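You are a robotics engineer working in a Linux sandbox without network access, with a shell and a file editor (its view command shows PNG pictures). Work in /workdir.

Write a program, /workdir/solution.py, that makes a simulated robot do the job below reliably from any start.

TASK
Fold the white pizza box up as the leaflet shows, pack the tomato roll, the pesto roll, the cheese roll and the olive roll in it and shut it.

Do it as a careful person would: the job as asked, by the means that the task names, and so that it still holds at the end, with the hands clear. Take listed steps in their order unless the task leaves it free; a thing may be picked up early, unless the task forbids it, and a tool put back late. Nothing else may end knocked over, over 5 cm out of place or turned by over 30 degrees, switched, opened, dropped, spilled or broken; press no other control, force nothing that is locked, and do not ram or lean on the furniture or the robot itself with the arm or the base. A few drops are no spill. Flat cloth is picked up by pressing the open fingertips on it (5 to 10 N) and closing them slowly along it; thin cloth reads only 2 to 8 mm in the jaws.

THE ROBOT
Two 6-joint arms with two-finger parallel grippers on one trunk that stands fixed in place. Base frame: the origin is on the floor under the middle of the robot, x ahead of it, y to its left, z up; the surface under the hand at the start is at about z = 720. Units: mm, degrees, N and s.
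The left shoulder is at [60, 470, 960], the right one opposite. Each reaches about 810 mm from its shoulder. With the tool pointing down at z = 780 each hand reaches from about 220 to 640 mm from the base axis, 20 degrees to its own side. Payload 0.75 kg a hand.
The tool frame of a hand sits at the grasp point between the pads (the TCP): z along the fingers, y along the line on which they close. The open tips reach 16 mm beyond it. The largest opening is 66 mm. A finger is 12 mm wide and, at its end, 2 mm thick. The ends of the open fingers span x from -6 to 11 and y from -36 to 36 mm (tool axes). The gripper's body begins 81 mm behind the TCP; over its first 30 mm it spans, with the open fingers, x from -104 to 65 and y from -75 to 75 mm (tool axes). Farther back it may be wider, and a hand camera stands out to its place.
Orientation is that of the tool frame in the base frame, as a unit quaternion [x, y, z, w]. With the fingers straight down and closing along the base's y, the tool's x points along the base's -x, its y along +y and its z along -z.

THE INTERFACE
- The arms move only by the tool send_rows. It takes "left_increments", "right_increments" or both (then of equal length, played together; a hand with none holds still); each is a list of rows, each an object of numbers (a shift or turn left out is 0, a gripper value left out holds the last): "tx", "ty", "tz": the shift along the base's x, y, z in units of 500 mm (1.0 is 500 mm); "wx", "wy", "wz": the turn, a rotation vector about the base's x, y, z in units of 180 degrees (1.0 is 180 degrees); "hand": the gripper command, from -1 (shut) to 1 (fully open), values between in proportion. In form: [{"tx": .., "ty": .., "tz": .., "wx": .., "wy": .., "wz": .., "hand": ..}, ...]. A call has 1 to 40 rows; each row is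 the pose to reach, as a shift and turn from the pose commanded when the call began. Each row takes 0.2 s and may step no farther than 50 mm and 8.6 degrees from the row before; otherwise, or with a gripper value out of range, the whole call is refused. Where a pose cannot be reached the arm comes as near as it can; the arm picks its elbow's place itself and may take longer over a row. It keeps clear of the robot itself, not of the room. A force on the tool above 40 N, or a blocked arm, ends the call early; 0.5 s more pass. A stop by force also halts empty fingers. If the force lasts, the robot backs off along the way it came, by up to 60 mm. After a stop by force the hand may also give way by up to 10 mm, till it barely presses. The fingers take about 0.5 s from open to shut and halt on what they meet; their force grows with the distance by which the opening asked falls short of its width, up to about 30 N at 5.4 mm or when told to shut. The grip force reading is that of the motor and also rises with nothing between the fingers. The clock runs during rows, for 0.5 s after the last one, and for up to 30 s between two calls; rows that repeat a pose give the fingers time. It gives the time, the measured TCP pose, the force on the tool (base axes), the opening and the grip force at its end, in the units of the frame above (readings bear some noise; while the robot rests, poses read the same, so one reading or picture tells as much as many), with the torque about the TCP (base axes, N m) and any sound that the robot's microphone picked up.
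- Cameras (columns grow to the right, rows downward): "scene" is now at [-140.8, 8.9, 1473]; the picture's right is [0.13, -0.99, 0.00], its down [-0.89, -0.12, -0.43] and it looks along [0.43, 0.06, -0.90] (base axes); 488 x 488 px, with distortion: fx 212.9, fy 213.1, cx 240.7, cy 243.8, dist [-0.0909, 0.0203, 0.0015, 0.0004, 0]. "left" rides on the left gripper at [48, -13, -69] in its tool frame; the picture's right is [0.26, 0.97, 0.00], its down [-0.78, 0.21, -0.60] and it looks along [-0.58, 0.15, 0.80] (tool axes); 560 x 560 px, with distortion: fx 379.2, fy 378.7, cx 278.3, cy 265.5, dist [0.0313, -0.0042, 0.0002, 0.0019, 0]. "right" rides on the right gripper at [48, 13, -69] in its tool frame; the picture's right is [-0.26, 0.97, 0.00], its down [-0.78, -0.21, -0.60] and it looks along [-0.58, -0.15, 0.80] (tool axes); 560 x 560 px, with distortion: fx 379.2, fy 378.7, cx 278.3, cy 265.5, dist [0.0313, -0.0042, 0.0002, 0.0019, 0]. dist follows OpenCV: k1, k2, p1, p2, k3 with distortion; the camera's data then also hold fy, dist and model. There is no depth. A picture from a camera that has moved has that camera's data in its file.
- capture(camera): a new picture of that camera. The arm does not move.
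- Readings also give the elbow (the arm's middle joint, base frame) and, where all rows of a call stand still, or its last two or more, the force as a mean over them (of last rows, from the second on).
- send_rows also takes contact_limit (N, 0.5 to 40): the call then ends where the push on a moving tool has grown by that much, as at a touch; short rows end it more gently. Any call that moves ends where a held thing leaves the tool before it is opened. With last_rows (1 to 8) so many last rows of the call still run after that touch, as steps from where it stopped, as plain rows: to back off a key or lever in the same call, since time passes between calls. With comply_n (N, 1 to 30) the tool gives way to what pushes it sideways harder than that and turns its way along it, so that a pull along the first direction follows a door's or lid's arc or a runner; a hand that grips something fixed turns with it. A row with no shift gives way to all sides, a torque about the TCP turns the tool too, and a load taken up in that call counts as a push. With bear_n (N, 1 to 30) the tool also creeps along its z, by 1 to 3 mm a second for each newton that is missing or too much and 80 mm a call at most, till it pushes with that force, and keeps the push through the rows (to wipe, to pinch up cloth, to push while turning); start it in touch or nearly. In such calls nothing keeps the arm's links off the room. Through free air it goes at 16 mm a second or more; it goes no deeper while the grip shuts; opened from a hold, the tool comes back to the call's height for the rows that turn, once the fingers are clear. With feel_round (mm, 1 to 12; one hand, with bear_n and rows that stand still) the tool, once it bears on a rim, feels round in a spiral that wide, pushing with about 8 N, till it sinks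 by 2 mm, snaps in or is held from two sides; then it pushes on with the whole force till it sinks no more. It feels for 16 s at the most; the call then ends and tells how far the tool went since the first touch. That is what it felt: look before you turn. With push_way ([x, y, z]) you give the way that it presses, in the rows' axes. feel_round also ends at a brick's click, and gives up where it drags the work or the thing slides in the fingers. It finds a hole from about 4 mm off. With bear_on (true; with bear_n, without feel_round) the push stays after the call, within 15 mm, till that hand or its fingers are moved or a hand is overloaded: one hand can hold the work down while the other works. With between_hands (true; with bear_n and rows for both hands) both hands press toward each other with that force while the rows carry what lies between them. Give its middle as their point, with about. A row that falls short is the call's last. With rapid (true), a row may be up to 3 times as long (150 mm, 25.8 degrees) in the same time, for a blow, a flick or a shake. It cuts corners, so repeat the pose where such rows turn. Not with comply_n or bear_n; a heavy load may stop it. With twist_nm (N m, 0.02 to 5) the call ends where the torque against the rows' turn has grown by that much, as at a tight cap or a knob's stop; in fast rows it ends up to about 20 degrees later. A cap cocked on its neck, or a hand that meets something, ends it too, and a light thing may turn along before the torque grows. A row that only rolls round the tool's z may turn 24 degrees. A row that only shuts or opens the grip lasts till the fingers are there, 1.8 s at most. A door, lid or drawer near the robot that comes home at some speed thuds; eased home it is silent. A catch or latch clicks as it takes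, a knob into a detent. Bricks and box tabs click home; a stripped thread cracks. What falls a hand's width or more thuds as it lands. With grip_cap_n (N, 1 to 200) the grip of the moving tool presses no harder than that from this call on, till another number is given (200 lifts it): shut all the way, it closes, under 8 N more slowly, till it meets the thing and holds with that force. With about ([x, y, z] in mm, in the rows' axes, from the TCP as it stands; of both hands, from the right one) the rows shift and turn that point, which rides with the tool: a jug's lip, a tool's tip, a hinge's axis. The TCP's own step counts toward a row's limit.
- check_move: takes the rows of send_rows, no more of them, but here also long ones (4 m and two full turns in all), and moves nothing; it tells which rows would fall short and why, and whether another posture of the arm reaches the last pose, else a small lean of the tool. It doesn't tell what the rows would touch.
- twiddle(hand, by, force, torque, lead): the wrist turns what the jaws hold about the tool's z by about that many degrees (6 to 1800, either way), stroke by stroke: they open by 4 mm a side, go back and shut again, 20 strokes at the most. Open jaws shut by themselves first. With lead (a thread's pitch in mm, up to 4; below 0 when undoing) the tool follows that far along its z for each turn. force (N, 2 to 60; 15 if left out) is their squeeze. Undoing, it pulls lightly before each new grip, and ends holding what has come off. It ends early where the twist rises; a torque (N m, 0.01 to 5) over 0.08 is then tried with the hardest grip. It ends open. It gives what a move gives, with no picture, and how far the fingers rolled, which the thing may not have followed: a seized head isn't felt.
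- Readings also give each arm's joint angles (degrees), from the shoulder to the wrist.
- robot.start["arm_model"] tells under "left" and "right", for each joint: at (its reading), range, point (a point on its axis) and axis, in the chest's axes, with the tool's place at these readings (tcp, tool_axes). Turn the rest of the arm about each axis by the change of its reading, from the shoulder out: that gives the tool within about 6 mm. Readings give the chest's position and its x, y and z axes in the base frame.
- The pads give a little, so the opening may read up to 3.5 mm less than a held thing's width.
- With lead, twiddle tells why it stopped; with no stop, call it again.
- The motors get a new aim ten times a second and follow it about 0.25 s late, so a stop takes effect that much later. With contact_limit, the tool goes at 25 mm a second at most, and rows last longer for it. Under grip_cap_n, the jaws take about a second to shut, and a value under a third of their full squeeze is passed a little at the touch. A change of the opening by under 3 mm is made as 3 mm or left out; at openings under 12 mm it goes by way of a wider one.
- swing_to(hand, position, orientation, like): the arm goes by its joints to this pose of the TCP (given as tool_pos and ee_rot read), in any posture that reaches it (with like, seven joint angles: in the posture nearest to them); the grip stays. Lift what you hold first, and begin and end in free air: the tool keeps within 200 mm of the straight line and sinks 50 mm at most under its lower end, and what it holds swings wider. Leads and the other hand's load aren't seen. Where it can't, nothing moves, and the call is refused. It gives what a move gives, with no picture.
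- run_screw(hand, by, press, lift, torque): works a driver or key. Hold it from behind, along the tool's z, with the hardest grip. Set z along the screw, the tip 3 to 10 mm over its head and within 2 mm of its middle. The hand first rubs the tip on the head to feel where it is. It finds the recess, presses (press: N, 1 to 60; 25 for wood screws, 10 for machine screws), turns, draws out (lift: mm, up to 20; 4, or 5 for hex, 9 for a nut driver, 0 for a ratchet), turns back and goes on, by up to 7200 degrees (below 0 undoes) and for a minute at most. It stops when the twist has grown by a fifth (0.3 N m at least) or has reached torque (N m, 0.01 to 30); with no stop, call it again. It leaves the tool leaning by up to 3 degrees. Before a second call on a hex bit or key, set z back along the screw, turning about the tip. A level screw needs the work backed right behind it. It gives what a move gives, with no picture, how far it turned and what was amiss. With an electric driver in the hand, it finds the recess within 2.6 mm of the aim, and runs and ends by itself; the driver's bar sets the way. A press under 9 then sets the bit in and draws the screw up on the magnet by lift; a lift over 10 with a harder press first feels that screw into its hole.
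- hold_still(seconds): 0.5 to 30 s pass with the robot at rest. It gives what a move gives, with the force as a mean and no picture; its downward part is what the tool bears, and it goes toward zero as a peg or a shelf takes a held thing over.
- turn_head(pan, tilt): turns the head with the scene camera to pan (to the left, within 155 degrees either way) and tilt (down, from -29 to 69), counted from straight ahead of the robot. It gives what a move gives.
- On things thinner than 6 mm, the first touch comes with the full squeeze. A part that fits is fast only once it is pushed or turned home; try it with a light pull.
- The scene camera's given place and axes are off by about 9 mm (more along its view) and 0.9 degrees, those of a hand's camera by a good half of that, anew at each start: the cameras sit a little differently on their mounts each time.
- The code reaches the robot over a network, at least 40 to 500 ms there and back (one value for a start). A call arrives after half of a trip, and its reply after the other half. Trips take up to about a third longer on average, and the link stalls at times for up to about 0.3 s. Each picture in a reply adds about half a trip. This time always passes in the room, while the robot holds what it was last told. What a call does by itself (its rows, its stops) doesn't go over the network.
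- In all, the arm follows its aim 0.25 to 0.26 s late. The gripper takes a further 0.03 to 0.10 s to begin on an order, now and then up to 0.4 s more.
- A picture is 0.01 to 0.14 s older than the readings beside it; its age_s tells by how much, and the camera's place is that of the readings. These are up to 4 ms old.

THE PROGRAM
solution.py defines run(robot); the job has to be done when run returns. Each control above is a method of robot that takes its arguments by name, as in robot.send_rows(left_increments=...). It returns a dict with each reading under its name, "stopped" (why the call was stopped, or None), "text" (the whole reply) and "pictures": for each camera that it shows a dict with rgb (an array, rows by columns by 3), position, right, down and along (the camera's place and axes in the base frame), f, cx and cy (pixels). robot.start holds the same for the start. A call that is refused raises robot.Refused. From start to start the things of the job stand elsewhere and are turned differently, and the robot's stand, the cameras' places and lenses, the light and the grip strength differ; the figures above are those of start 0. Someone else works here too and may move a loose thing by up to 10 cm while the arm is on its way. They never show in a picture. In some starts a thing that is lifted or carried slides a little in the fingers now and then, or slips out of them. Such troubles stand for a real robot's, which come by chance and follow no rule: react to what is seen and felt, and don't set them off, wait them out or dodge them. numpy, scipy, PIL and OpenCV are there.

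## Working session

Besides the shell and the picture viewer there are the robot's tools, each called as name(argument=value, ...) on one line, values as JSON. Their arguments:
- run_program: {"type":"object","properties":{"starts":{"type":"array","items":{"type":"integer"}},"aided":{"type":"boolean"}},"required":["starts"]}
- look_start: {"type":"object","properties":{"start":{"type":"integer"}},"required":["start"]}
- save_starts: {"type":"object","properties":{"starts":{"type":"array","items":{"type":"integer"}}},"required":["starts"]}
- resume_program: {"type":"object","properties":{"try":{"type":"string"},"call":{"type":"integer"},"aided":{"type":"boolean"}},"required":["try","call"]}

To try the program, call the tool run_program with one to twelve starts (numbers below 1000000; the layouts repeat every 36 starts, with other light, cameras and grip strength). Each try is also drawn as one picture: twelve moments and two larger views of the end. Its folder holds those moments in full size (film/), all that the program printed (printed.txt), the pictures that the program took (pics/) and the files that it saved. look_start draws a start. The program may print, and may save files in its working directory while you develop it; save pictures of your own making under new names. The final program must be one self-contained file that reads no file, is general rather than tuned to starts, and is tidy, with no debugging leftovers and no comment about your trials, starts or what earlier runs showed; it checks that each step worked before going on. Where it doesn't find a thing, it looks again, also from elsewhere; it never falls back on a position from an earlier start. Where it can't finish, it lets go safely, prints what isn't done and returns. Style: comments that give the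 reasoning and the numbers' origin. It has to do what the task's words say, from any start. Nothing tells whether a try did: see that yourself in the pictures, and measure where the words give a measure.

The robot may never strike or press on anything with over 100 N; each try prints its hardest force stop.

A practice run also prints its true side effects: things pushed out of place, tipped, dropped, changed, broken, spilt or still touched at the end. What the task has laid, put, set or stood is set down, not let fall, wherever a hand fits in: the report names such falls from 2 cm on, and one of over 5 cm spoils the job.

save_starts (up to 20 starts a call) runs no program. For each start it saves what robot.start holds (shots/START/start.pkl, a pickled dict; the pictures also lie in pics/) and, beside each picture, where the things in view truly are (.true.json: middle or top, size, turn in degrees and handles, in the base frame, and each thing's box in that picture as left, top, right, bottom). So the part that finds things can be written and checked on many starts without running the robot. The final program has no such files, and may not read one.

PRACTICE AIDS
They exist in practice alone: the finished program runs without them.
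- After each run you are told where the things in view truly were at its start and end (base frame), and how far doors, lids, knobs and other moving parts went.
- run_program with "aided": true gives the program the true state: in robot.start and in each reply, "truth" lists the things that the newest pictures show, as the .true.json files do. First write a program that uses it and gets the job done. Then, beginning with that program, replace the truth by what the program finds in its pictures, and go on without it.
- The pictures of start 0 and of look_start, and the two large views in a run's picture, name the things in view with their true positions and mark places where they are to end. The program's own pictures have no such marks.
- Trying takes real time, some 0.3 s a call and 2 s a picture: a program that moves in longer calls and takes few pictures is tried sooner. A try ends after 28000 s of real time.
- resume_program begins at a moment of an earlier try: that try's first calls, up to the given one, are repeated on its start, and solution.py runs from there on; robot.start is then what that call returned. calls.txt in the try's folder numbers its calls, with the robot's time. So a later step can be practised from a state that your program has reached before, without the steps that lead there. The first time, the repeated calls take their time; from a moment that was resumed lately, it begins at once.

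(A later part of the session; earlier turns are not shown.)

```bash
cd /workdir && ls && ls dev && wc -l dev/*.py && cat dev/mk.sh && cat dev/harness.py
```

```text
dev
pics
runs
shots
solution.py
start0
tab.py
v
a1.py
a10.py
a11.py
a12.py
a13.py
a2.py
a3.py
a4.py
a5.py
a6.py
a7.py
a8.py
a9.py
cam.py
crop.py
dry.py
e10.py
e11.py
e12.py
e13.py
e14.py
e15.py
e16.py
e17.py
e18.py
e19.py
e2.py
e20.py
e21.py
e3.py
e4.py
e5.py
e6.py
e7.py
e8.py
e9.py
fit0.py
fit1.py
fold.py
harness.py
kin.py
lay.py
lib.py
mk.sh
mont.py
mot.py
new.py
obs.pkl
replay.py
tr.py
vis.py
   18 dev/a1.py
   10 dev/a10.py
   13 dev/a11.py
   23 dev/a12.py
    8 dev/a13.py
   17 dev/a2.py
    7 dev/a3.py
   13 dev/a4.py
   27 dev/a5.py
   32 dev/a6.py
    4 dev/a7.py
   12 dev/a8.py
   14 dev/a9.py
   14 dev/cam.py
    8 dev/crop.py
   42 dev/dry.py
   25 dev/e10.py
   24 dev/e11.py
    6 dev/e12.py
    6 dev/e13.py
   19 dev/e14.py
    8 dev/e15.py
   14 dev/e16.py
    8 dev/e17.py
   16 dev/e18.py
   15 dev/e19.py
   34 dev/e2.py
   13 dev/e20.py
   11 dev/e21.py
   25 dev/e3.py
    8 dev/e4.py
   24 dev/e5.py
   17 dev/e6.py
   19 dev/e7.py
   27 dev/e8.py
   23 dev/e9.py
   68 dev/fit0.py
   61 dev/fit1.py
  100 dev/fold.py
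   70 dev/harness.py
   52 dev/kin.py
   14 dev/lay.py
   13 dev/lib.py
   14 dev/mont.py
   86 dev/mot.py
  102 dev/new.py
   26 dev/replay.py
   12 dev/tr.py
  111 dev/vis.py
 1333 total
#!/bin/bash
cd /workdir; f=$1; shift
cat dev/kin.py dev/mot.py dev/vis.py dev/fold.py dev/new.py dev/harness.py dev/$f.py > solution.py
python3 dev/dry.py "$@" > /tmp/dry.txt 2>&1; grep -q Traceback /tmp/dry.txt && tail -4 /tmp/dry.txt; grep -oE "DRY (WARN|OK).*" /tmp/dry.txt | grep -v runpy
import pickle,os,sys
np.set_printoptions(precision=1,suppress=True,linewidth=200)
SHORT={'left side':'LS','right side':'RS','left front ear':'LFE','right front ear':'RFE','left back ear':'LBE','right back ear':'RBE','front wall':'FW','wall top':'WT','inner wall':'IW','back wall':'BW','lid':'LID','left lid wing':'LW','right lid wing':'RW','lid flap':'LF'}
class Spy:
    def __init__(s,robot,n=0):
        s.r=robot; s.start=robot.start; s.Refused=robot.Refused; s.n=n; s.log=[]; s.T={}; s.note(robot.start)
    def note(s,r):
        s.last=r
        if 'truth' in r:
            t=r['truth']; t=t['things'] if isinstance(t,dict) else t
            s.now={x['name'].replace('white pizza box','').strip():x for x in t}; s.T.update(s.now)
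    def __getattr__(s,k):
        f=getattr(s.r,k)
        def g(**kw):
            r=f(**kw); s.n+=1; s.note(r); s.log.append((s.n,k,kw if k!='send_rows' else None,r))
            snd=[l for l in r['text'].split('\n') if any(w in l.lower() for w in ('sound','click','thud','heard'))]
            if snd: print('  ',s.n,snd)
            return r
        return g
    def deg(s,k): return s.T[k]['now'] if k in s.T else 0
    def box(s):
        t=s.T['']; c=np.array(t['centre']); yaw=t['yaw']
        return np.array([c[0],c[1],720.]),rz(yaw)
    def state(s):
        n=getattr(s,'now',{}); b=n.get('')
        return (f"box {b['centre']} y{b['yaw']:.0f} t{b['tilt']} " if b else '')+' '.join(f"{SHORT.get(k,k)}{t['now']:.0f}" for k,t in n.items() if 'now' in t and abs(t['now'])>.5)
def show(rig,a,tag=''):
    p,R=a.pose(); print(rig.robot.n,tag,'err',p-a.goal[0],'F',a.force,'gap',a.gap,'|',rig.robot.state())
def checkpoint(obj,rig):
    r=rig.robot; pickle.dump(({h:{k:v for k,v in a.__dict__.items() if k!='other'} for h,a in rig.arms.items()},obj),open(f"ck_{r.n}.pkl","wb")); print("checkpoint",r.n)
def dump(spy): pickle.dump(spy.log,open('log.pkl','wb'))
def restore(robot,run,n):
    import glob
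    spy=Spy(robot,n); A,obj=pickle.load(open(glob.glob(f'/workdir/runs/{run}*')[0]+f'/ck_{n}.pkl','rb'))
    rig=Rig.__new__(Rig); rig.robot=spy; rig.arms={}
    for h in A: rig.arms[h]=Arm.__new__(Arm); rig.arms[h].__dict__=A[h]
    [a.fresh() for a in rig.arms.values() if not hasattr(a,'doubt')]; rig.pair(); return spy,rig,obj
PARTS={'':(0,0),'lid':(0,234),'back wall':(0,119.5),'front wall':(0,-119.5),'inner wall':(0,-176.7)}
def tbox(spy,shift=(-7,.5)):
    n=spy.now; b=n.get('') or spy.T['']; yaw=b['yaw']
    far=[k for k in ('lid','inner wall') if k in n and abs(n[k]['centre'][2]-721.5)<2]
    if far:
        d=(np.array(n[far[0]]['centre'])-b['centre'])*np.sign(PARTS[far[0]][1]); yaw=np.degrees(np.arctan2(-d[0],d[1]))
    return np.array([b['centre'][0]+shift[0],b['centre'][1]+shift[1],yaw])
def noter(spy,a,part):
    def note(tag):
        t=spy.T.get(part); print(f"{spy.n}{tag}[g{a.gap:.0f} {t['now'] if t else -1:.0f}°]",end='\n' if tag in ('back','done') else ' ')
    return note
def flap(rig,a,part,uv,out,W,rest,goal,spots=(0,),n=6):
    spy=rig.robot
    for i in range(n):
        if part not in spy.now: spy.capture(camera=a.h)
        phi=spy.T[part]['now']; b=tbox(spy)
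        if phi>rest: break
        print(b,end=' '); stroke(rig,a,*frame(b,uv,out),W,phi,goal,noter(spy,a,part),spots)
def teller(spy,a,*keys):
    def note(tag): print(spy.n,tag,'g',a.gap,'e',a.pose()[0]-a.goal[0],spy.state()[4:].replace('.0','') if not keys else ' '.join(w for w in spy.state().split()[4:] if w.rstrip('-0123456789') in keys))
    return note
if os.getcwd()=='/tmp/dry':
    _shift,_tbox,FAKE=shift,tbox,[]
    def shift(rig,a,box,new,*k): _shift(rig,a,box,new,*k); FAKE.append(new)
    def tbox(spy): return FAKE[-1] if FAKE else _tbox(spy)
def tracer(spy,a,part,O,E,text=False):
    def note(tag,r=None):
        t=spy.T.get(part); p,R=a.pose(); T=sorted([((p+R@(TIP+[0,s*a.gap/2,0])-O)@E).round(1).tolist() for s in (-1,1)])[1]
        print(f"{spy.n} {tag} {t['now'] if t else -1:.0f}° g{a.gap:.1f} S{spy.last[a.h+'_grasp_force']:.0f} {T} F{(a.force@E).round()} {spy.T['']['centre'][:2]}",[l for l in r['text'].split('\n') if not l.startswith(('left','right','chest','head','clock','stops'))] if r and text else '')
    return note
if os.getcwd()=='/tmp/dry':
    _drag=drag
    def drag(rig,a,box,new,*k): _drag(rig,a,box,new,*k); FAKE.append(new)
```

```bash
cd /workdir && cat dev/kin.py dev/mot.py
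```

```text
import numpy as np
from scipy.spatial.transform import Rotation as Rot
DOWN=np.array([[-1,0,0],[0,1,0],[0,0,-1.]])
def rx(a): a=np.radians(a);c,s=np.cos(a),np.sin(a);return np.array([[1,0,0],[0,c,-s],[0,s,c]])
def ry(a): a=np.radians(a);c,s=np.cos(a),np.sin(a);return np.array([[c,0,s],[0,1,0],[-s,0,c]])
def rz(a): a=np.radians(a);c,s=np.cos(a),np.sin(a);return np.array([[c,-s,0],[s,c,0],[0,0,1]])
UP,OFF,FORE,HAND=305.94,11.31,300.,200.
SH={'left':np.array([60,470,960.]),'right':np.array([60,-470,960.])}
SG={'left':-1,'right':1}
def q6(r,h):
    q=r[h+'_joint angles']; return np.array([q[0],q[1],q[3],q[4],q[5],q[6]])
def frames(h,q):
    s=SG[h]
    R1=rz(s*q[0]); R2=R1@ry(q[1]); e=SH[h]+R1@ry(q[1]+OFF)@[0,0,UP]
    R3=R2@ry(q[2]); w=e+R3@[0,0,FORE]
    R4=R3@rz(s*q[3]); R5=R4@ry(q[4]); R6=R5@rz(s*q[5])
    p=w+R6@[0,0,HAND]
    axes=np.array([[0,0,s],R1[:,1],R1[:,1],s*R3[:,2],R4[:,1],s*R5[:,2]])
    pts=np.array([SH[h],SH[h],e,w,w,w])
    return p,R6,axes,pts
def fk(h,q): return frames(h,q)[:2]
def ik(h,p,R,near=None):
    s=SG[h]; w=np.asarray(p)-R[:,2]*HAND-SH[h]
    a=np.degrees(np.arctan2(w[1],w[0])); r=np.hypot(w[0],w[1]); d=np.hypot(r,w[2])
    c=(d*d-UP*UP-FORE*FORE)/(2*UP*FORE)
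    if abs(c)>1: return None
    b=np.arccos(c); t=np.degrees(np.arctan2(r,w[2])-np.arctan2(FORE*np.sin(b),UP+FORE*c))
    q2=t-OFF; q3=np.degrees(b)+OFF
    M=(rz(a)@ry(q2+q3)).T@R
    sols=[]
    for f in (1,-1):
        q5=f*np.degrees(np.arccos(np.clip(M[2,2],-1,1)))
        q4=np.degrees(np.arctan2(f*M[1,2],f*M[0,2])); q7=np.degrees(np.arctan2(f*M[2,1],-f*M[2,0]))
        sols.append(np.array([s*a,q2,q3,s*q4,q5,s*q7]))
    if near is None: return sols[0]
    for x in sols:
        x[[3,5]]=near[[3,5]]+(x[[3,5]]-near[[3,5]]+180)%360-180
    return min(sols,key=lambda x:np.abs(x-near).sum())
def grav(h,q):
    p,R,ax,pts=frames(h,q);e,w=pts[2],pts[3]
    ms=[(.95,SH[h]+.68*(e-SH[h]),2),(.4,e+.35*(w-e),3),(.35,e+.8*(w-e),4),(.1,w+R[:,2]*45,5),(.65,w+R[:,2]*115-R[:,0]*8,6)]
    return np.array([sum(np.dot(np.cross((c-pts[j])/1000,[0,0,-9.81*m]),ax[j]) for m,c,k in ms if k>j) for j in range(6)])
def jac(h,q):
    p,R,ax,pts=frames(h,q)
    return np.vstack([np.cross(ax,(p-pts)/1000).T,ax.T])
BALLS=np.array([(0,55,-96,25),(0,-55,-96,25),(0,20,-96,30),(0,-20,-96,30),(-80,0,-100,28),(-45,0,-115,28),(45,0,-80,25),(4,30,0,10),(4,-30,0,10),(4,38,-35,20),(4,-38,-35,20),(4,42,-65,25),(4,-42,-65,25),(0,0,-140,40),(0,0,-200,38)],float)
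def balls(h,q):
    p,R,_,pts=frames(h,q); fore=pts[3]+np.outer([.2,.4,.6,.8,1],pts[2]-pts[3])
    return np.vstack([p+BALLS[:,:3]@R.T,fore]),np.r_[BALLS[:,3],[35]*5]
def clearance(ql,qr):
    (a,ra),(b,rb)=balls('left',ql),balls('right',qr)
    return (np.linalg.norm(a[:,None]-b,axis=2)-ra[:,None]-rb).min()
SAG=np.array([0,.187,.131,.93,.69,0]); FR0=np.array([.2,.56,.42,.12,.2,.15]); FR1=np.array([0,.08,.026,0,0,0])
GIVE=np.array([.3,.22,.25,1.5,1.5,1.5])
STIFF=np.array([.25,.187,.131,.93,.69,1.])
TIP=np.array([4.3,0,16.])
def unit(v): v=np.asarray(v,float); return v/np.linalg.norm(v)
def turn(w): return Rot.from_rotvec(np.asarray(w,float),degrees=True).as_matrix()
def rotvec(R): return Rot.from_matrix(R).as_rotvec(degrees=True)
class Arm:
    def __init__(s,h,r):
        s.h=h; s.off=np.zeros(6); s.read(r); s.lead=np.zeros(6); s.trim=np.zeros(6)
        s.cmd=fk(h,s.q-SAG*grav(h,s.q)); s.aim=s.q.copy(); s.open=66.; s.goal=s.pose(); s.push=np.zeros(3); s.fresh()
    def fresh(s): s.drag=np.ones(6); s.doubt=np.diag(np.r_[[6]*3,[.8]*3,[.25]*6]**2)
    def read(s,r):
        h=s.h; q=q6(r,h); p=np.array(r[h+'_tool_pos']); P,R=fk(h,q)
        J=jac(h,q)[:3,:3]*1000*np.pi/180
        q[:3]+=np.linalg.solve(J.T@J+np.eye(3),J.T@(p-P))
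        s.q=q; s.gap=r[h+'_opening']; s.force=np.array(r.get(h+'_mean force',r[h+'_contact_force']))
    def pose(s): return fk(s.h,s.q+s.off)
    def command(s,p,R,push):
        q=ik(s.h,p,R,s.aim+s.off)
        if q is None: raise RuntimeError(f'out of reach {s.h} {p}')
        q=q-s.off; G=grav(s.h,q)
        s.lead=np.clip(s.lead+(q-s.aim)/.06,-1,1); s.aim=q
        if push[2]<-5: s.lead[1]=1
        return fk(s.h,q-SAG*G+s.lead*s.drag*(FR0+FR1*abs(G))+GIVE*(jac(s.h,q)[:3].T@push))
    def learn(s,before):
        G=grav(s.h,s.q); J=jac(s.h,s.q); J[:3]*=np.radians(1000); J[3:]=s.cmd[1].T@J[3:]; rub=s.lead*(FR0+FR1*abs(G)); qc=ik(s.h,*s.cmd,s.q)
        if qc is None or abs(s.q[4])<12: return
        use=(abs(s.lead)>.99)&((s.q-before)*s.lead>.7); H=np.c_[np.linalg.inv(J),-np.diag(rub)][use]; miss=(s.q-qc-SAG*G+rub*s.drag)[use]
        S=H@s.doubt@H.T+np.diag(np.array([.2,.2,.2,.5,.35,.5])[use]**2)
        if not use.any() or miss@np.linalg.solve(S,miss)>40: return
        K=s.doubt@H.T@np.linalg.inv(S); x=K@miss; s.doubt=s.doubt-K@H@s.doubt+np.diag(np.r_[[.15]*3,[.02]*3,[.005]*6]**2)
        s.cmd=(s.cmd[0]+x[:3],s.cmd[1]@turn(x[3:6])); s.drag=s.drag+x[6:]
    def halt(s):
        s.cmd=fk(s.h,s.q-SAG*grav(s.h,s.q)); s.aim=s.q.copy(); s.goal=s.pose(); s.lead*=0
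        s.doubt[:6]=0; s.doubt[:,:6]=0; s.doubt[:6,:6]=np.diag(np.r_[[6]*3,[.8]*3]**2)
def line(a,b,mm,deg):
    w=rotvec(b[1]@a[1].T); d=b[0]-a[0]; n=int(np.ceil(max(np.linalg.norm(d)/mm,np.linalg.norm(w)/deg,1e-6)))
    return [(a[0]+d*i/n,turn(w*i/n)@a[1]) for i in range(1,n+1)]
class Rig:
    def __init__(s,robot):
        s.robot=robot; s.arms={h:Arm(h,robot.start) for h in SH}; s.pair()
    def pair(s): l,r=s.arms['left'],s.arms['right']; l.other=r; r.other=l
    def play(s,paths,free=False,**kw):
        """paths: {arm: [(p,R,opening,push)]}"""
        n=max(map(len,paths.values())); C={}; before={a:a.q.copy() for a in paths}
        for a,path in paths.items():
            path=path+path[-1:]*(n-len(path)); C[a]=[a.command(p,R,f)+(o,) for p,R,o,f in path]
            a.goal=path[-1][:2]; a.open=path[-1][2]; a.push=path[-1][3]
        rows={a:[] for a in C}; prev={a:a.cmd for a in C}
        for i in range(n):
            k=int(max(max(np.linalg.norm(C[a][i][0]-prev[a][0])/48,np.linalg.norm(rotvec(C[a][i][1]@prev[a][1].T))/8.3) for a in C))+1
            for a in C:
                p,R,o=C[a][i]; w=rotvec(R@prev[a][1].T)
                rows[a]+=[(prev[a][0]+(p-prev[a][0])*j/k,turn(w*j/k)@prev[a][1],o) for j in range(1,k+1)]; prev[a]=(p,R)
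        n=len(next(iter(rows.values()))); i=0
        while i<n:
            m=min(40,n-i)
            while any(np.linalg.norm(rotvec(r[1]@a.cmd[1].T))>170 for a in C for r in rows[a][i:i+m]): m-=1
            args={a.h+'_increments':[dict(zip(('tx','ty','tz','wx','wy','wz','hand'),map(float,[*((p-a.cmd[0])/500),*(rotvec(R@a.cmd[1].T)/180),np.clip(o/33-1,-1,1)]))) for p,R,o in rows[a][i:i+m]] for a in C}
            r=s.robot.send_rows(**args,**kw); i+=m
            for a in C: a.cmd=rows[a][i-1][:2]
            for a in s.arms.values(): a.read(r)
            if r['stopped'] or 'approached as far' in r['text']:
                print('STOPPED',r['stopped'] or [l for l in r['text'].split('\n') if 'approached' in l])
                for a in (s.arms.values() if r["stopped"] else C): a.halt()
                return r
        if free:
            for a in C: a.learn(before[a])
        return r
    def path(s,a,poses,opening=None,push=(0,0,0),mm=30,deg=7):
        o=a.open if opening is None else opening; out=[]; last=a.goal
        for P in poses: out+=[(p,R,o,np.array(push,float)) for p,R in line(last,P,mm,deg)]; last=P
        return out
    def go(s,a,*poses,opening=None,push=(0,0,0),mm=30,deg=7,rest=0,**kw):
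        path=s.path(a,poses,opening,push,mm,deg); return s.play({a:path+path[-1:]*rest},**kw)
    def route(s,a,pose,opening=None):
        q0=a.aim+a.off; q1=ik(a.h,*pose)
        if q1 is None: raise RuntimeError(f'out of reach {a.h} {pose[0]}')
        T=[fk(a.h,q0+(q1-q0)*t) for t in np.linspace(0,1,21)]
        cost=np.r_[0,np.cumsum([max(np.linalg.norm(b[0]-c[0])/38,np.linalg.norm(rotvec(b[1]@c[1].T))/7.5,1e-6) for b,c in zip(T[:-1],T[1:])])]
        t=np.interp(np.linspace(0,cost[-1],int(cost[-1])+2)[1:],cost,np.linspace(0,1,21))
        return [fk(a.h,q0+(q1-q0)*k)+(a.open if opening is None else opening,np.zeros(3)) for k in t]
    def travel(s,a,pose,opening=None,rest=0):
        path=s.route(a,pose,opening); return s.play({a:path+path[-1:]*rest},free=True)
def at(point,R,local=TIP): return np.asarray(point,float)-R@local,R
```

```bash
cd /workdir && cat dev/new.py dev/e21.py
```

```text
def jaw(O,E,o,t,e,z,g,tip):
    """Hand over a crease: tilted inward by t, with its inner (-1), middle (0) or outer (1) tip at e outside the crease and z over the table."""
    s,v,lean=o
    return at(O+E@[e,v,z],E@ry(-t)@rx(lean)@rz(-90*s)@DOWN,TIP+[0,tip*s*g/2,0])
def ray(a): return np.array([np.cos(np.radians(a)),np.sin(np.radians(a))])
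def slant(a,pose,up):
    """The pose from which shoulder and elbow both turn downward to reach this one."""
    p,R=pose; q=ik(a.h,p,R)
    if q is None: return pose
    _,_,ax,pts=frames(a.h,q); d=np.cross(ax[1],pts[3]-pts[1])+np.cross(ax[2],pts[3]-pts[2])
    return p+d*up/d[2],R
def land(rig,a,pose,opening,force):
    p,R=slant(a,pose,24); rig.travel(a,(p+[0,0,45],R),opening=opening); rig.go(a,(p,R),mm=15,free=True,grip_cap_n=200)
    rig.go(a,slant(a,pose,7),mm=8,free=True); rig.go(a,pose,mm=4); return rig.go(a,pose,push=(0,0,-force),rest=1)
def nip(rig,a,O,E,W,phi,note=print,spots=(0,),top=42,cap=12,force=14,bias=2.5,D=4,stops=(8,20)):
    edge=W*ray(phi)[0]+1.5*ray(phi)[1]; held=edge+D; g=min(66,held+10); t0=-np.degrees(3.2/held) if phi<4 else -2.5
    first=lambda o:jaw(O,E,o,t0,(held-g)/2-D,CARD,g,-1)
    o=choose(a,[(s,v,0) for s in (1,-1) for v in spots],lambda o:[slant(a,first(o),24),first(o)]+[jaw(O,E,o,t,-D,CARD,held,-1) for t in np.linspace(0,top,8)],lambda o:spots.index(o[1]))
    press=E@[-bias,0,-force]; land(rig,a,first(o),g,force); note('land')
    rig.go(a,jaw(O,E,o,t0,-D,CARD,held,-1),opening=held,push=press,rest=1); rig.go(a,a.goal,opening=edge-4,grip_cap_n=cap,push=press,rest=2); note('close')
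    p,R=a.pose(); e=((p+R@(TIP+[0,-o[0]*a.gap/2,0])-O)@E)[0]; held=a.gap; t=t0
    for t1 in (*stops,top):
        rig.play({a:[jaw(O,E,o,k,e,CARD,held,-1)+(edge-6,press) for k in np.linspace(t,t1,int((t1-t)/3.5)+2)[1:]]}); t=t1; note(f't{t}')
    held=a.gap; wide=min(66,held+12)
    rig.play({a:[jaw(O,E,o,top,e,CARD,g,-1)+(g,press*k) for g,k in zip(np.linspace(held,wide,5)[1:],(.5,.2,0,0))]},grip_cap_n=200)
    p,R=a.goal; rig.go(a,(p+[0,0,8],R),(p+[0,0,70],R),mm=12,free=True); note('done')
def wrap(rig,a,O,E,W,phi,goal,note=print,spots=(0,),t0=-15,cap=9):
    hinge=np.array([0,CARD/2]); h=min(18,((hinge+W*ray(phi))[1]-1.5-4.5)/np.cos(np.radians(t0))); r=W-h
    def roll(o,f):
        m=np.radians(90+t0-f); g=h*np.tan(m)+CARD/np.cos(m)
        return jaw(O,E,o,t0,*(hinge+W*ray(f)+1.5*ray(f-90)-h*ray(90+t0)),g,1),g
    swing=lambda o,t:jaw(O,E,o,t,*(hinge+r*ray(90+t)),0,0)
    iron=lambda o,f,t,g:jaw(O,E,o,t,*(hinge+r*ray(f)+1.5*ray(f-90)),g,1)
    o=choose(a,[(s,v,0) for s in (1,-1) for v in spots],lambda o:[roll(o,phi)[0]]+[swing(o,t) for t in np.linspace(t0,42,6)]+[iron(o,goal,20,24)],lambda o:spots.index(o[1]))
    (p,R),g=roll(o,phi); print(f'h{h:.0f} g{g:.0f}',end=' ')
    rig.travel(a,(p+[0,0,65],R),opening=min(66,g+15)); rig.go(a,(p,R),mm=12,free=True,grip_cap_n=200); note('set')
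    rig.go(a,a.goal,opening=0,grip_cap_n=cap,rest=4); note('close')
    mid=(phi+90+t0)/2
    for f0,f1 in ((phi,mid),(mid,90+t0)): rig.go(a,*[roll(o,f)[0] for f in np.linspace(f0,f1,6)[1:]]); note('roll')
    rig.go(a,*[swing(o,t) for t in np.linspace(t0,42,12)],grip_cap_n=200); note('swing')
    rows=[iron(o,132,42,g)+(g,np.zeros(3)) for g in np.linspace(3,24,8)[1:]]
    rig.play({a:rows}); note('open')
    rig.go(a,*[iron(o,132+(goal-132)*k,42-22*k,24) for k in np.linspace(0,1,7)[1:]],rest=1); note('iron')
    rig.go(a,*[iron(o,goal+(100-goal)*k,20-20*k,24) for k in np.linspace(0,1,7)[1:]],iron(o,80,0,24)); rise(rig,a,60); note('done')

def sweep_way(W,phi,goal,t0=-6,t1=-8,step=5):
    """(flap angle, tilt, e, z, gap) of the outer fingertip."""
    out=[]; r=W-13
    for f in np.r_[np.arange(phi,goal,step),goal]:
        e,z=(W*ray(f)[0]+1.5*ray(f)[1],min(max(W*ray(f)[1]-14,4),r+1.5)) if f<=90 else (np.array([0,1.5])+r*ray(f)+1.5*ray(f-90))
        out.append((f,np.interp(f,[90,160],[t0,t1]),e,z,np.interp(f,[30,90],[56,40])))
    return out
def sweep(rig,a,O,E,W,phi,goal,options,note=print,shove=2,t0=-6):
    way=sweep_way(W,phi,goal,t0,t0-2); pose=lambda o,t,e,z,g:jaw(O,E,o,t,e,z+6*abs(ray(o[2])[1]),g,1)
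    o=choose(a,options,lambda o:[pose(o,*w[1:]) for w in way[::4]+way[-1:]],lambda o:options.index(o)); print(o)
    _,t,e,z,g=way[0]
    rig.travel(a,pose(o,t,e+8,80,g),opening=g); rig.go(a,pose(o,t,e+8,z,g),mm=15,free=True,grip_cap_n=200); note('hover')
    force=lambda f:E@np.insert(-np.interp(f,[40,60],[shove,0])*ray(f)+np.interp(f,[phi,phi+25,100,140],[0,2,3,6])*ray(f+90),1,0)
    rig.go(a,pose(o,t,e,z,g),push=force(phi),mm=4); note('edge')
    for lo,hi in ((phi,45),(45,70),(70,100),(100,140),(140,goal)):
        if hi>max(lo,phi+5): rig.play({a:[pose(o,t,e,z,g)+(g,force(f)) for f,t,e,z,g in way if lo<f<=hi]}); note(f'f{hi}')
    back=[w for w in way[::-2] if w[0]>110]
    rig.play({a:[pose(o,t,e,z,g)+(g,force(f)*(f-110)/(goal-110)) for f,t,e,z,g in back]}); note('back'); f,t,e,z,g=back[-1]
    rig.go(a,pose(o,t,14,z+6,g),pose(o,t,14,z+70,g),mm=12,free=True); note('done')
def grip_down(rig,a,p,lean,force=14,opening=66):
    pose=lambda l:at(p+[0,0,6*ray(l)[1]],rz(heading(a,p))@ry(-l)@DOWN)
    land(rig,a,pose(choose(a,range(0,43,3),lambda l:[pose(l),slant(a,pose(l),24)],lambda l:abs(l-lean)/2)),opening,force)
def lift_hook(rig,a,box,bent,note=print,top=42):
    def pose(o,al):
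        s,lean=o; hinge=np.array([-94,1.5])+58*ray(180-al); up=bent+al-4-al*.25
        return at(place(box,[0,*(hinge+24*ray(180-up))]),rz(box[2])@rx(90-up)@ry(-lean)@rz(90-90*s)@DOWN)
    o=choose(a,[(s,l) for s in (1,-1) for l in (0,10,20,30)],lambda o:[pose(o,al) for al in (0,top)],lambda o:o[1]/3); p,R=pose(o,0)
    rig.travel(a,(p-R[:,2]*60,R),opening=40); rig.go(a,(p,R),mm=15,free=True); rig.go(a,(p,R),opening=0,rest=2,grip_cap_n=200); note('grip')
    rig.go(a,*[pose(o,al) for al in np.linspace(0,top,8)[1:]],push=(0,0,2)); note('up')
    rig.go(a,*[pose(o,al) for al in np.linspace(top,20,4)[1:]]); rig.go(a,a.goal,opening=30,rest=1); p,R=a.goal; rig.go(a,(p-R[:,2]*50,R),mm=15); note('done')
def push_ear(rig,a,box,su,sv,goal,note=print,r=38,z=22):
    def row(o,f):
        s,lean,tilt=o; e=-r*ray(f)[1]-1.5; g=max(0,np.interp(f,[25,75,110,140],[e,14,14,1.5])-e)
        R=rz(box[2])@ry(-su*tilt)@rx(lean)@rz(-90*s*su)@DOWN
        return at(place(box,[su*(99+e),sv*(90.7+r*ray(f)[0]),z]),R,TIP-[0,s*g/2,0])+(g,np.zeros(3))
    e0=lambda o:row(o,-32); F=np.r_[np.arange(-32,goal,9),goal]
    o=choose(a,[(s,l*SG[a.h],t) for s in (1,-1) for l in (0,10,20,30,38) for t in (0,8)],lambda o:[row(o,f)[:2] for f in F[::-2]],lambda o:abs(o[1])/3+o[2]); print(o,end=' ')
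    p,R=e0(o)[:2]; rig.travel(a,(p+[0,0,60],R),opening=0); rig.go(a,(p,R),mm=15,free=True,grip_cap_n=200)
    for lo,hi in ((-32,20),(20,60),(60,100),(100,135),(135,goal)): rig.play({a:[row(o,f) for f in F if lo<f<=hi]}); note(f'f{hi}')
    rig.play({a:[row(o,f) for f in (140,120,100,85,70,60)]}); rise(rig,a,60); note('done')
def front(rig,a,box,note=print,stop=89):
    face=lambda al,r:np.array([-94,1.5])+r*ray(180-al)+1.5*ray(270-al)
    W=[(np.array([-180.,5]),50,66,(0,0)),(np.array([-140.,5]),50,66,(0,0))]
    W+=[(face(al,np.interp(al,[20,stop],[44,30])),50,66,np.interp(al,[20,45,stop],[0,2,4])*ray(90-al)) for al in (20,32,45,58,70,80,stop)]
    for beta,om,d,z in ((-4,5,31,31),(12,10,30,31),(28,20,28,30),(45,40,27,30),(60,60,26,29),(72,75,25,28),(82,85,25,28)):
        I=np.array([-94,52.6])+6.9*ray(90-om)+d*ray(-beta)+1.5*ray(90-beta); O=face(stop,z); w=I-O
        W.append((O,max(0,np.degrees(np.arctan2(w[1],w[0]))),np.hypot(*w),(2,-2)))
    def poses(o):
        s,side=o; return [at(place(box,[0,O[0],O[1]+6*ray(side)[1]*0]),rz(box[2])@rx(lean)@ry(-side*max(0,1-lean/46))@rz(90-90*s)@DOWN,TIP-[0,s*g/2,0]) for O,lean,g,f in W]
    o=choose(a,[(s,l) for s in (1,-1) for l in (0,10,20)],poses,lambda o:abs(o[1])/3); P=poses(o); print(o)
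    rig.travel(a,(P[0][0]+[0,0,70],P[0][1]),opening=66); rig.go(a,P[0],mm=15,free=True,grip_cap_n=200)
    for i in range(1,len(W)):
        sub=line(P[i-1],P[i],7,5); f=rz(box[2])@[0,*W[i][3]]
        rig.play({a:[q+(W[i-1][2]+(W[i][2]-W[i-1][2])*(j+1)/len(sub),f) for j,q in enumerate(sub)]}); note(f'w{i}')
    R=P[-1][1]; rig.go(a,at(place(box,[0,-90.5,28]),R),opening=0,rest=3); note('shut')
    rig.go(a,a.goal,push=(0,0,-15),rest=2); note('down')
    rig.go(a,a.goal,opening=30,rest=2); note('open'); rise(rig,a,50); note('done')
def run(robot):
    spy,rig,b=restore(robot,'024',251); L=rig.arms['left']; R=rig.arms['right']
    try:
        tell=teller(spy,R,'FW','WT','IW','LS','LFE'); spy.capture(camera='left'); print(spy.state())
        rise(rig,L,40); grip_down(rig,L,place(tbox(spy),[0,65,3]),35,10); checkpoint(b,rig)
        O,E=frame(tbox(spy),(0,-152),-90)
        sweep(rig,R,O,E,49.5,15,150,[(s,0,l) for l in (0,10) for s in (1,-1)],lambda t:t[0] in 'fd' and tell(t),shove=4); checkpoint(b,rig)
        lift_hook(rig,R,tbox(spy),max(60,spy.deg('inner wall')+spy.deg('wall top')),tell); checkpoint(b,rig)
        if spy.deg('front wall')<10 and os.getcwd()!='/tmp/dry': return
        front(rig,R,tbox(spy),tell); checkpoint(b,rig); spy.capture(camera='left'); spy.capture(camera='right')
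    finally: dump(spy)
```

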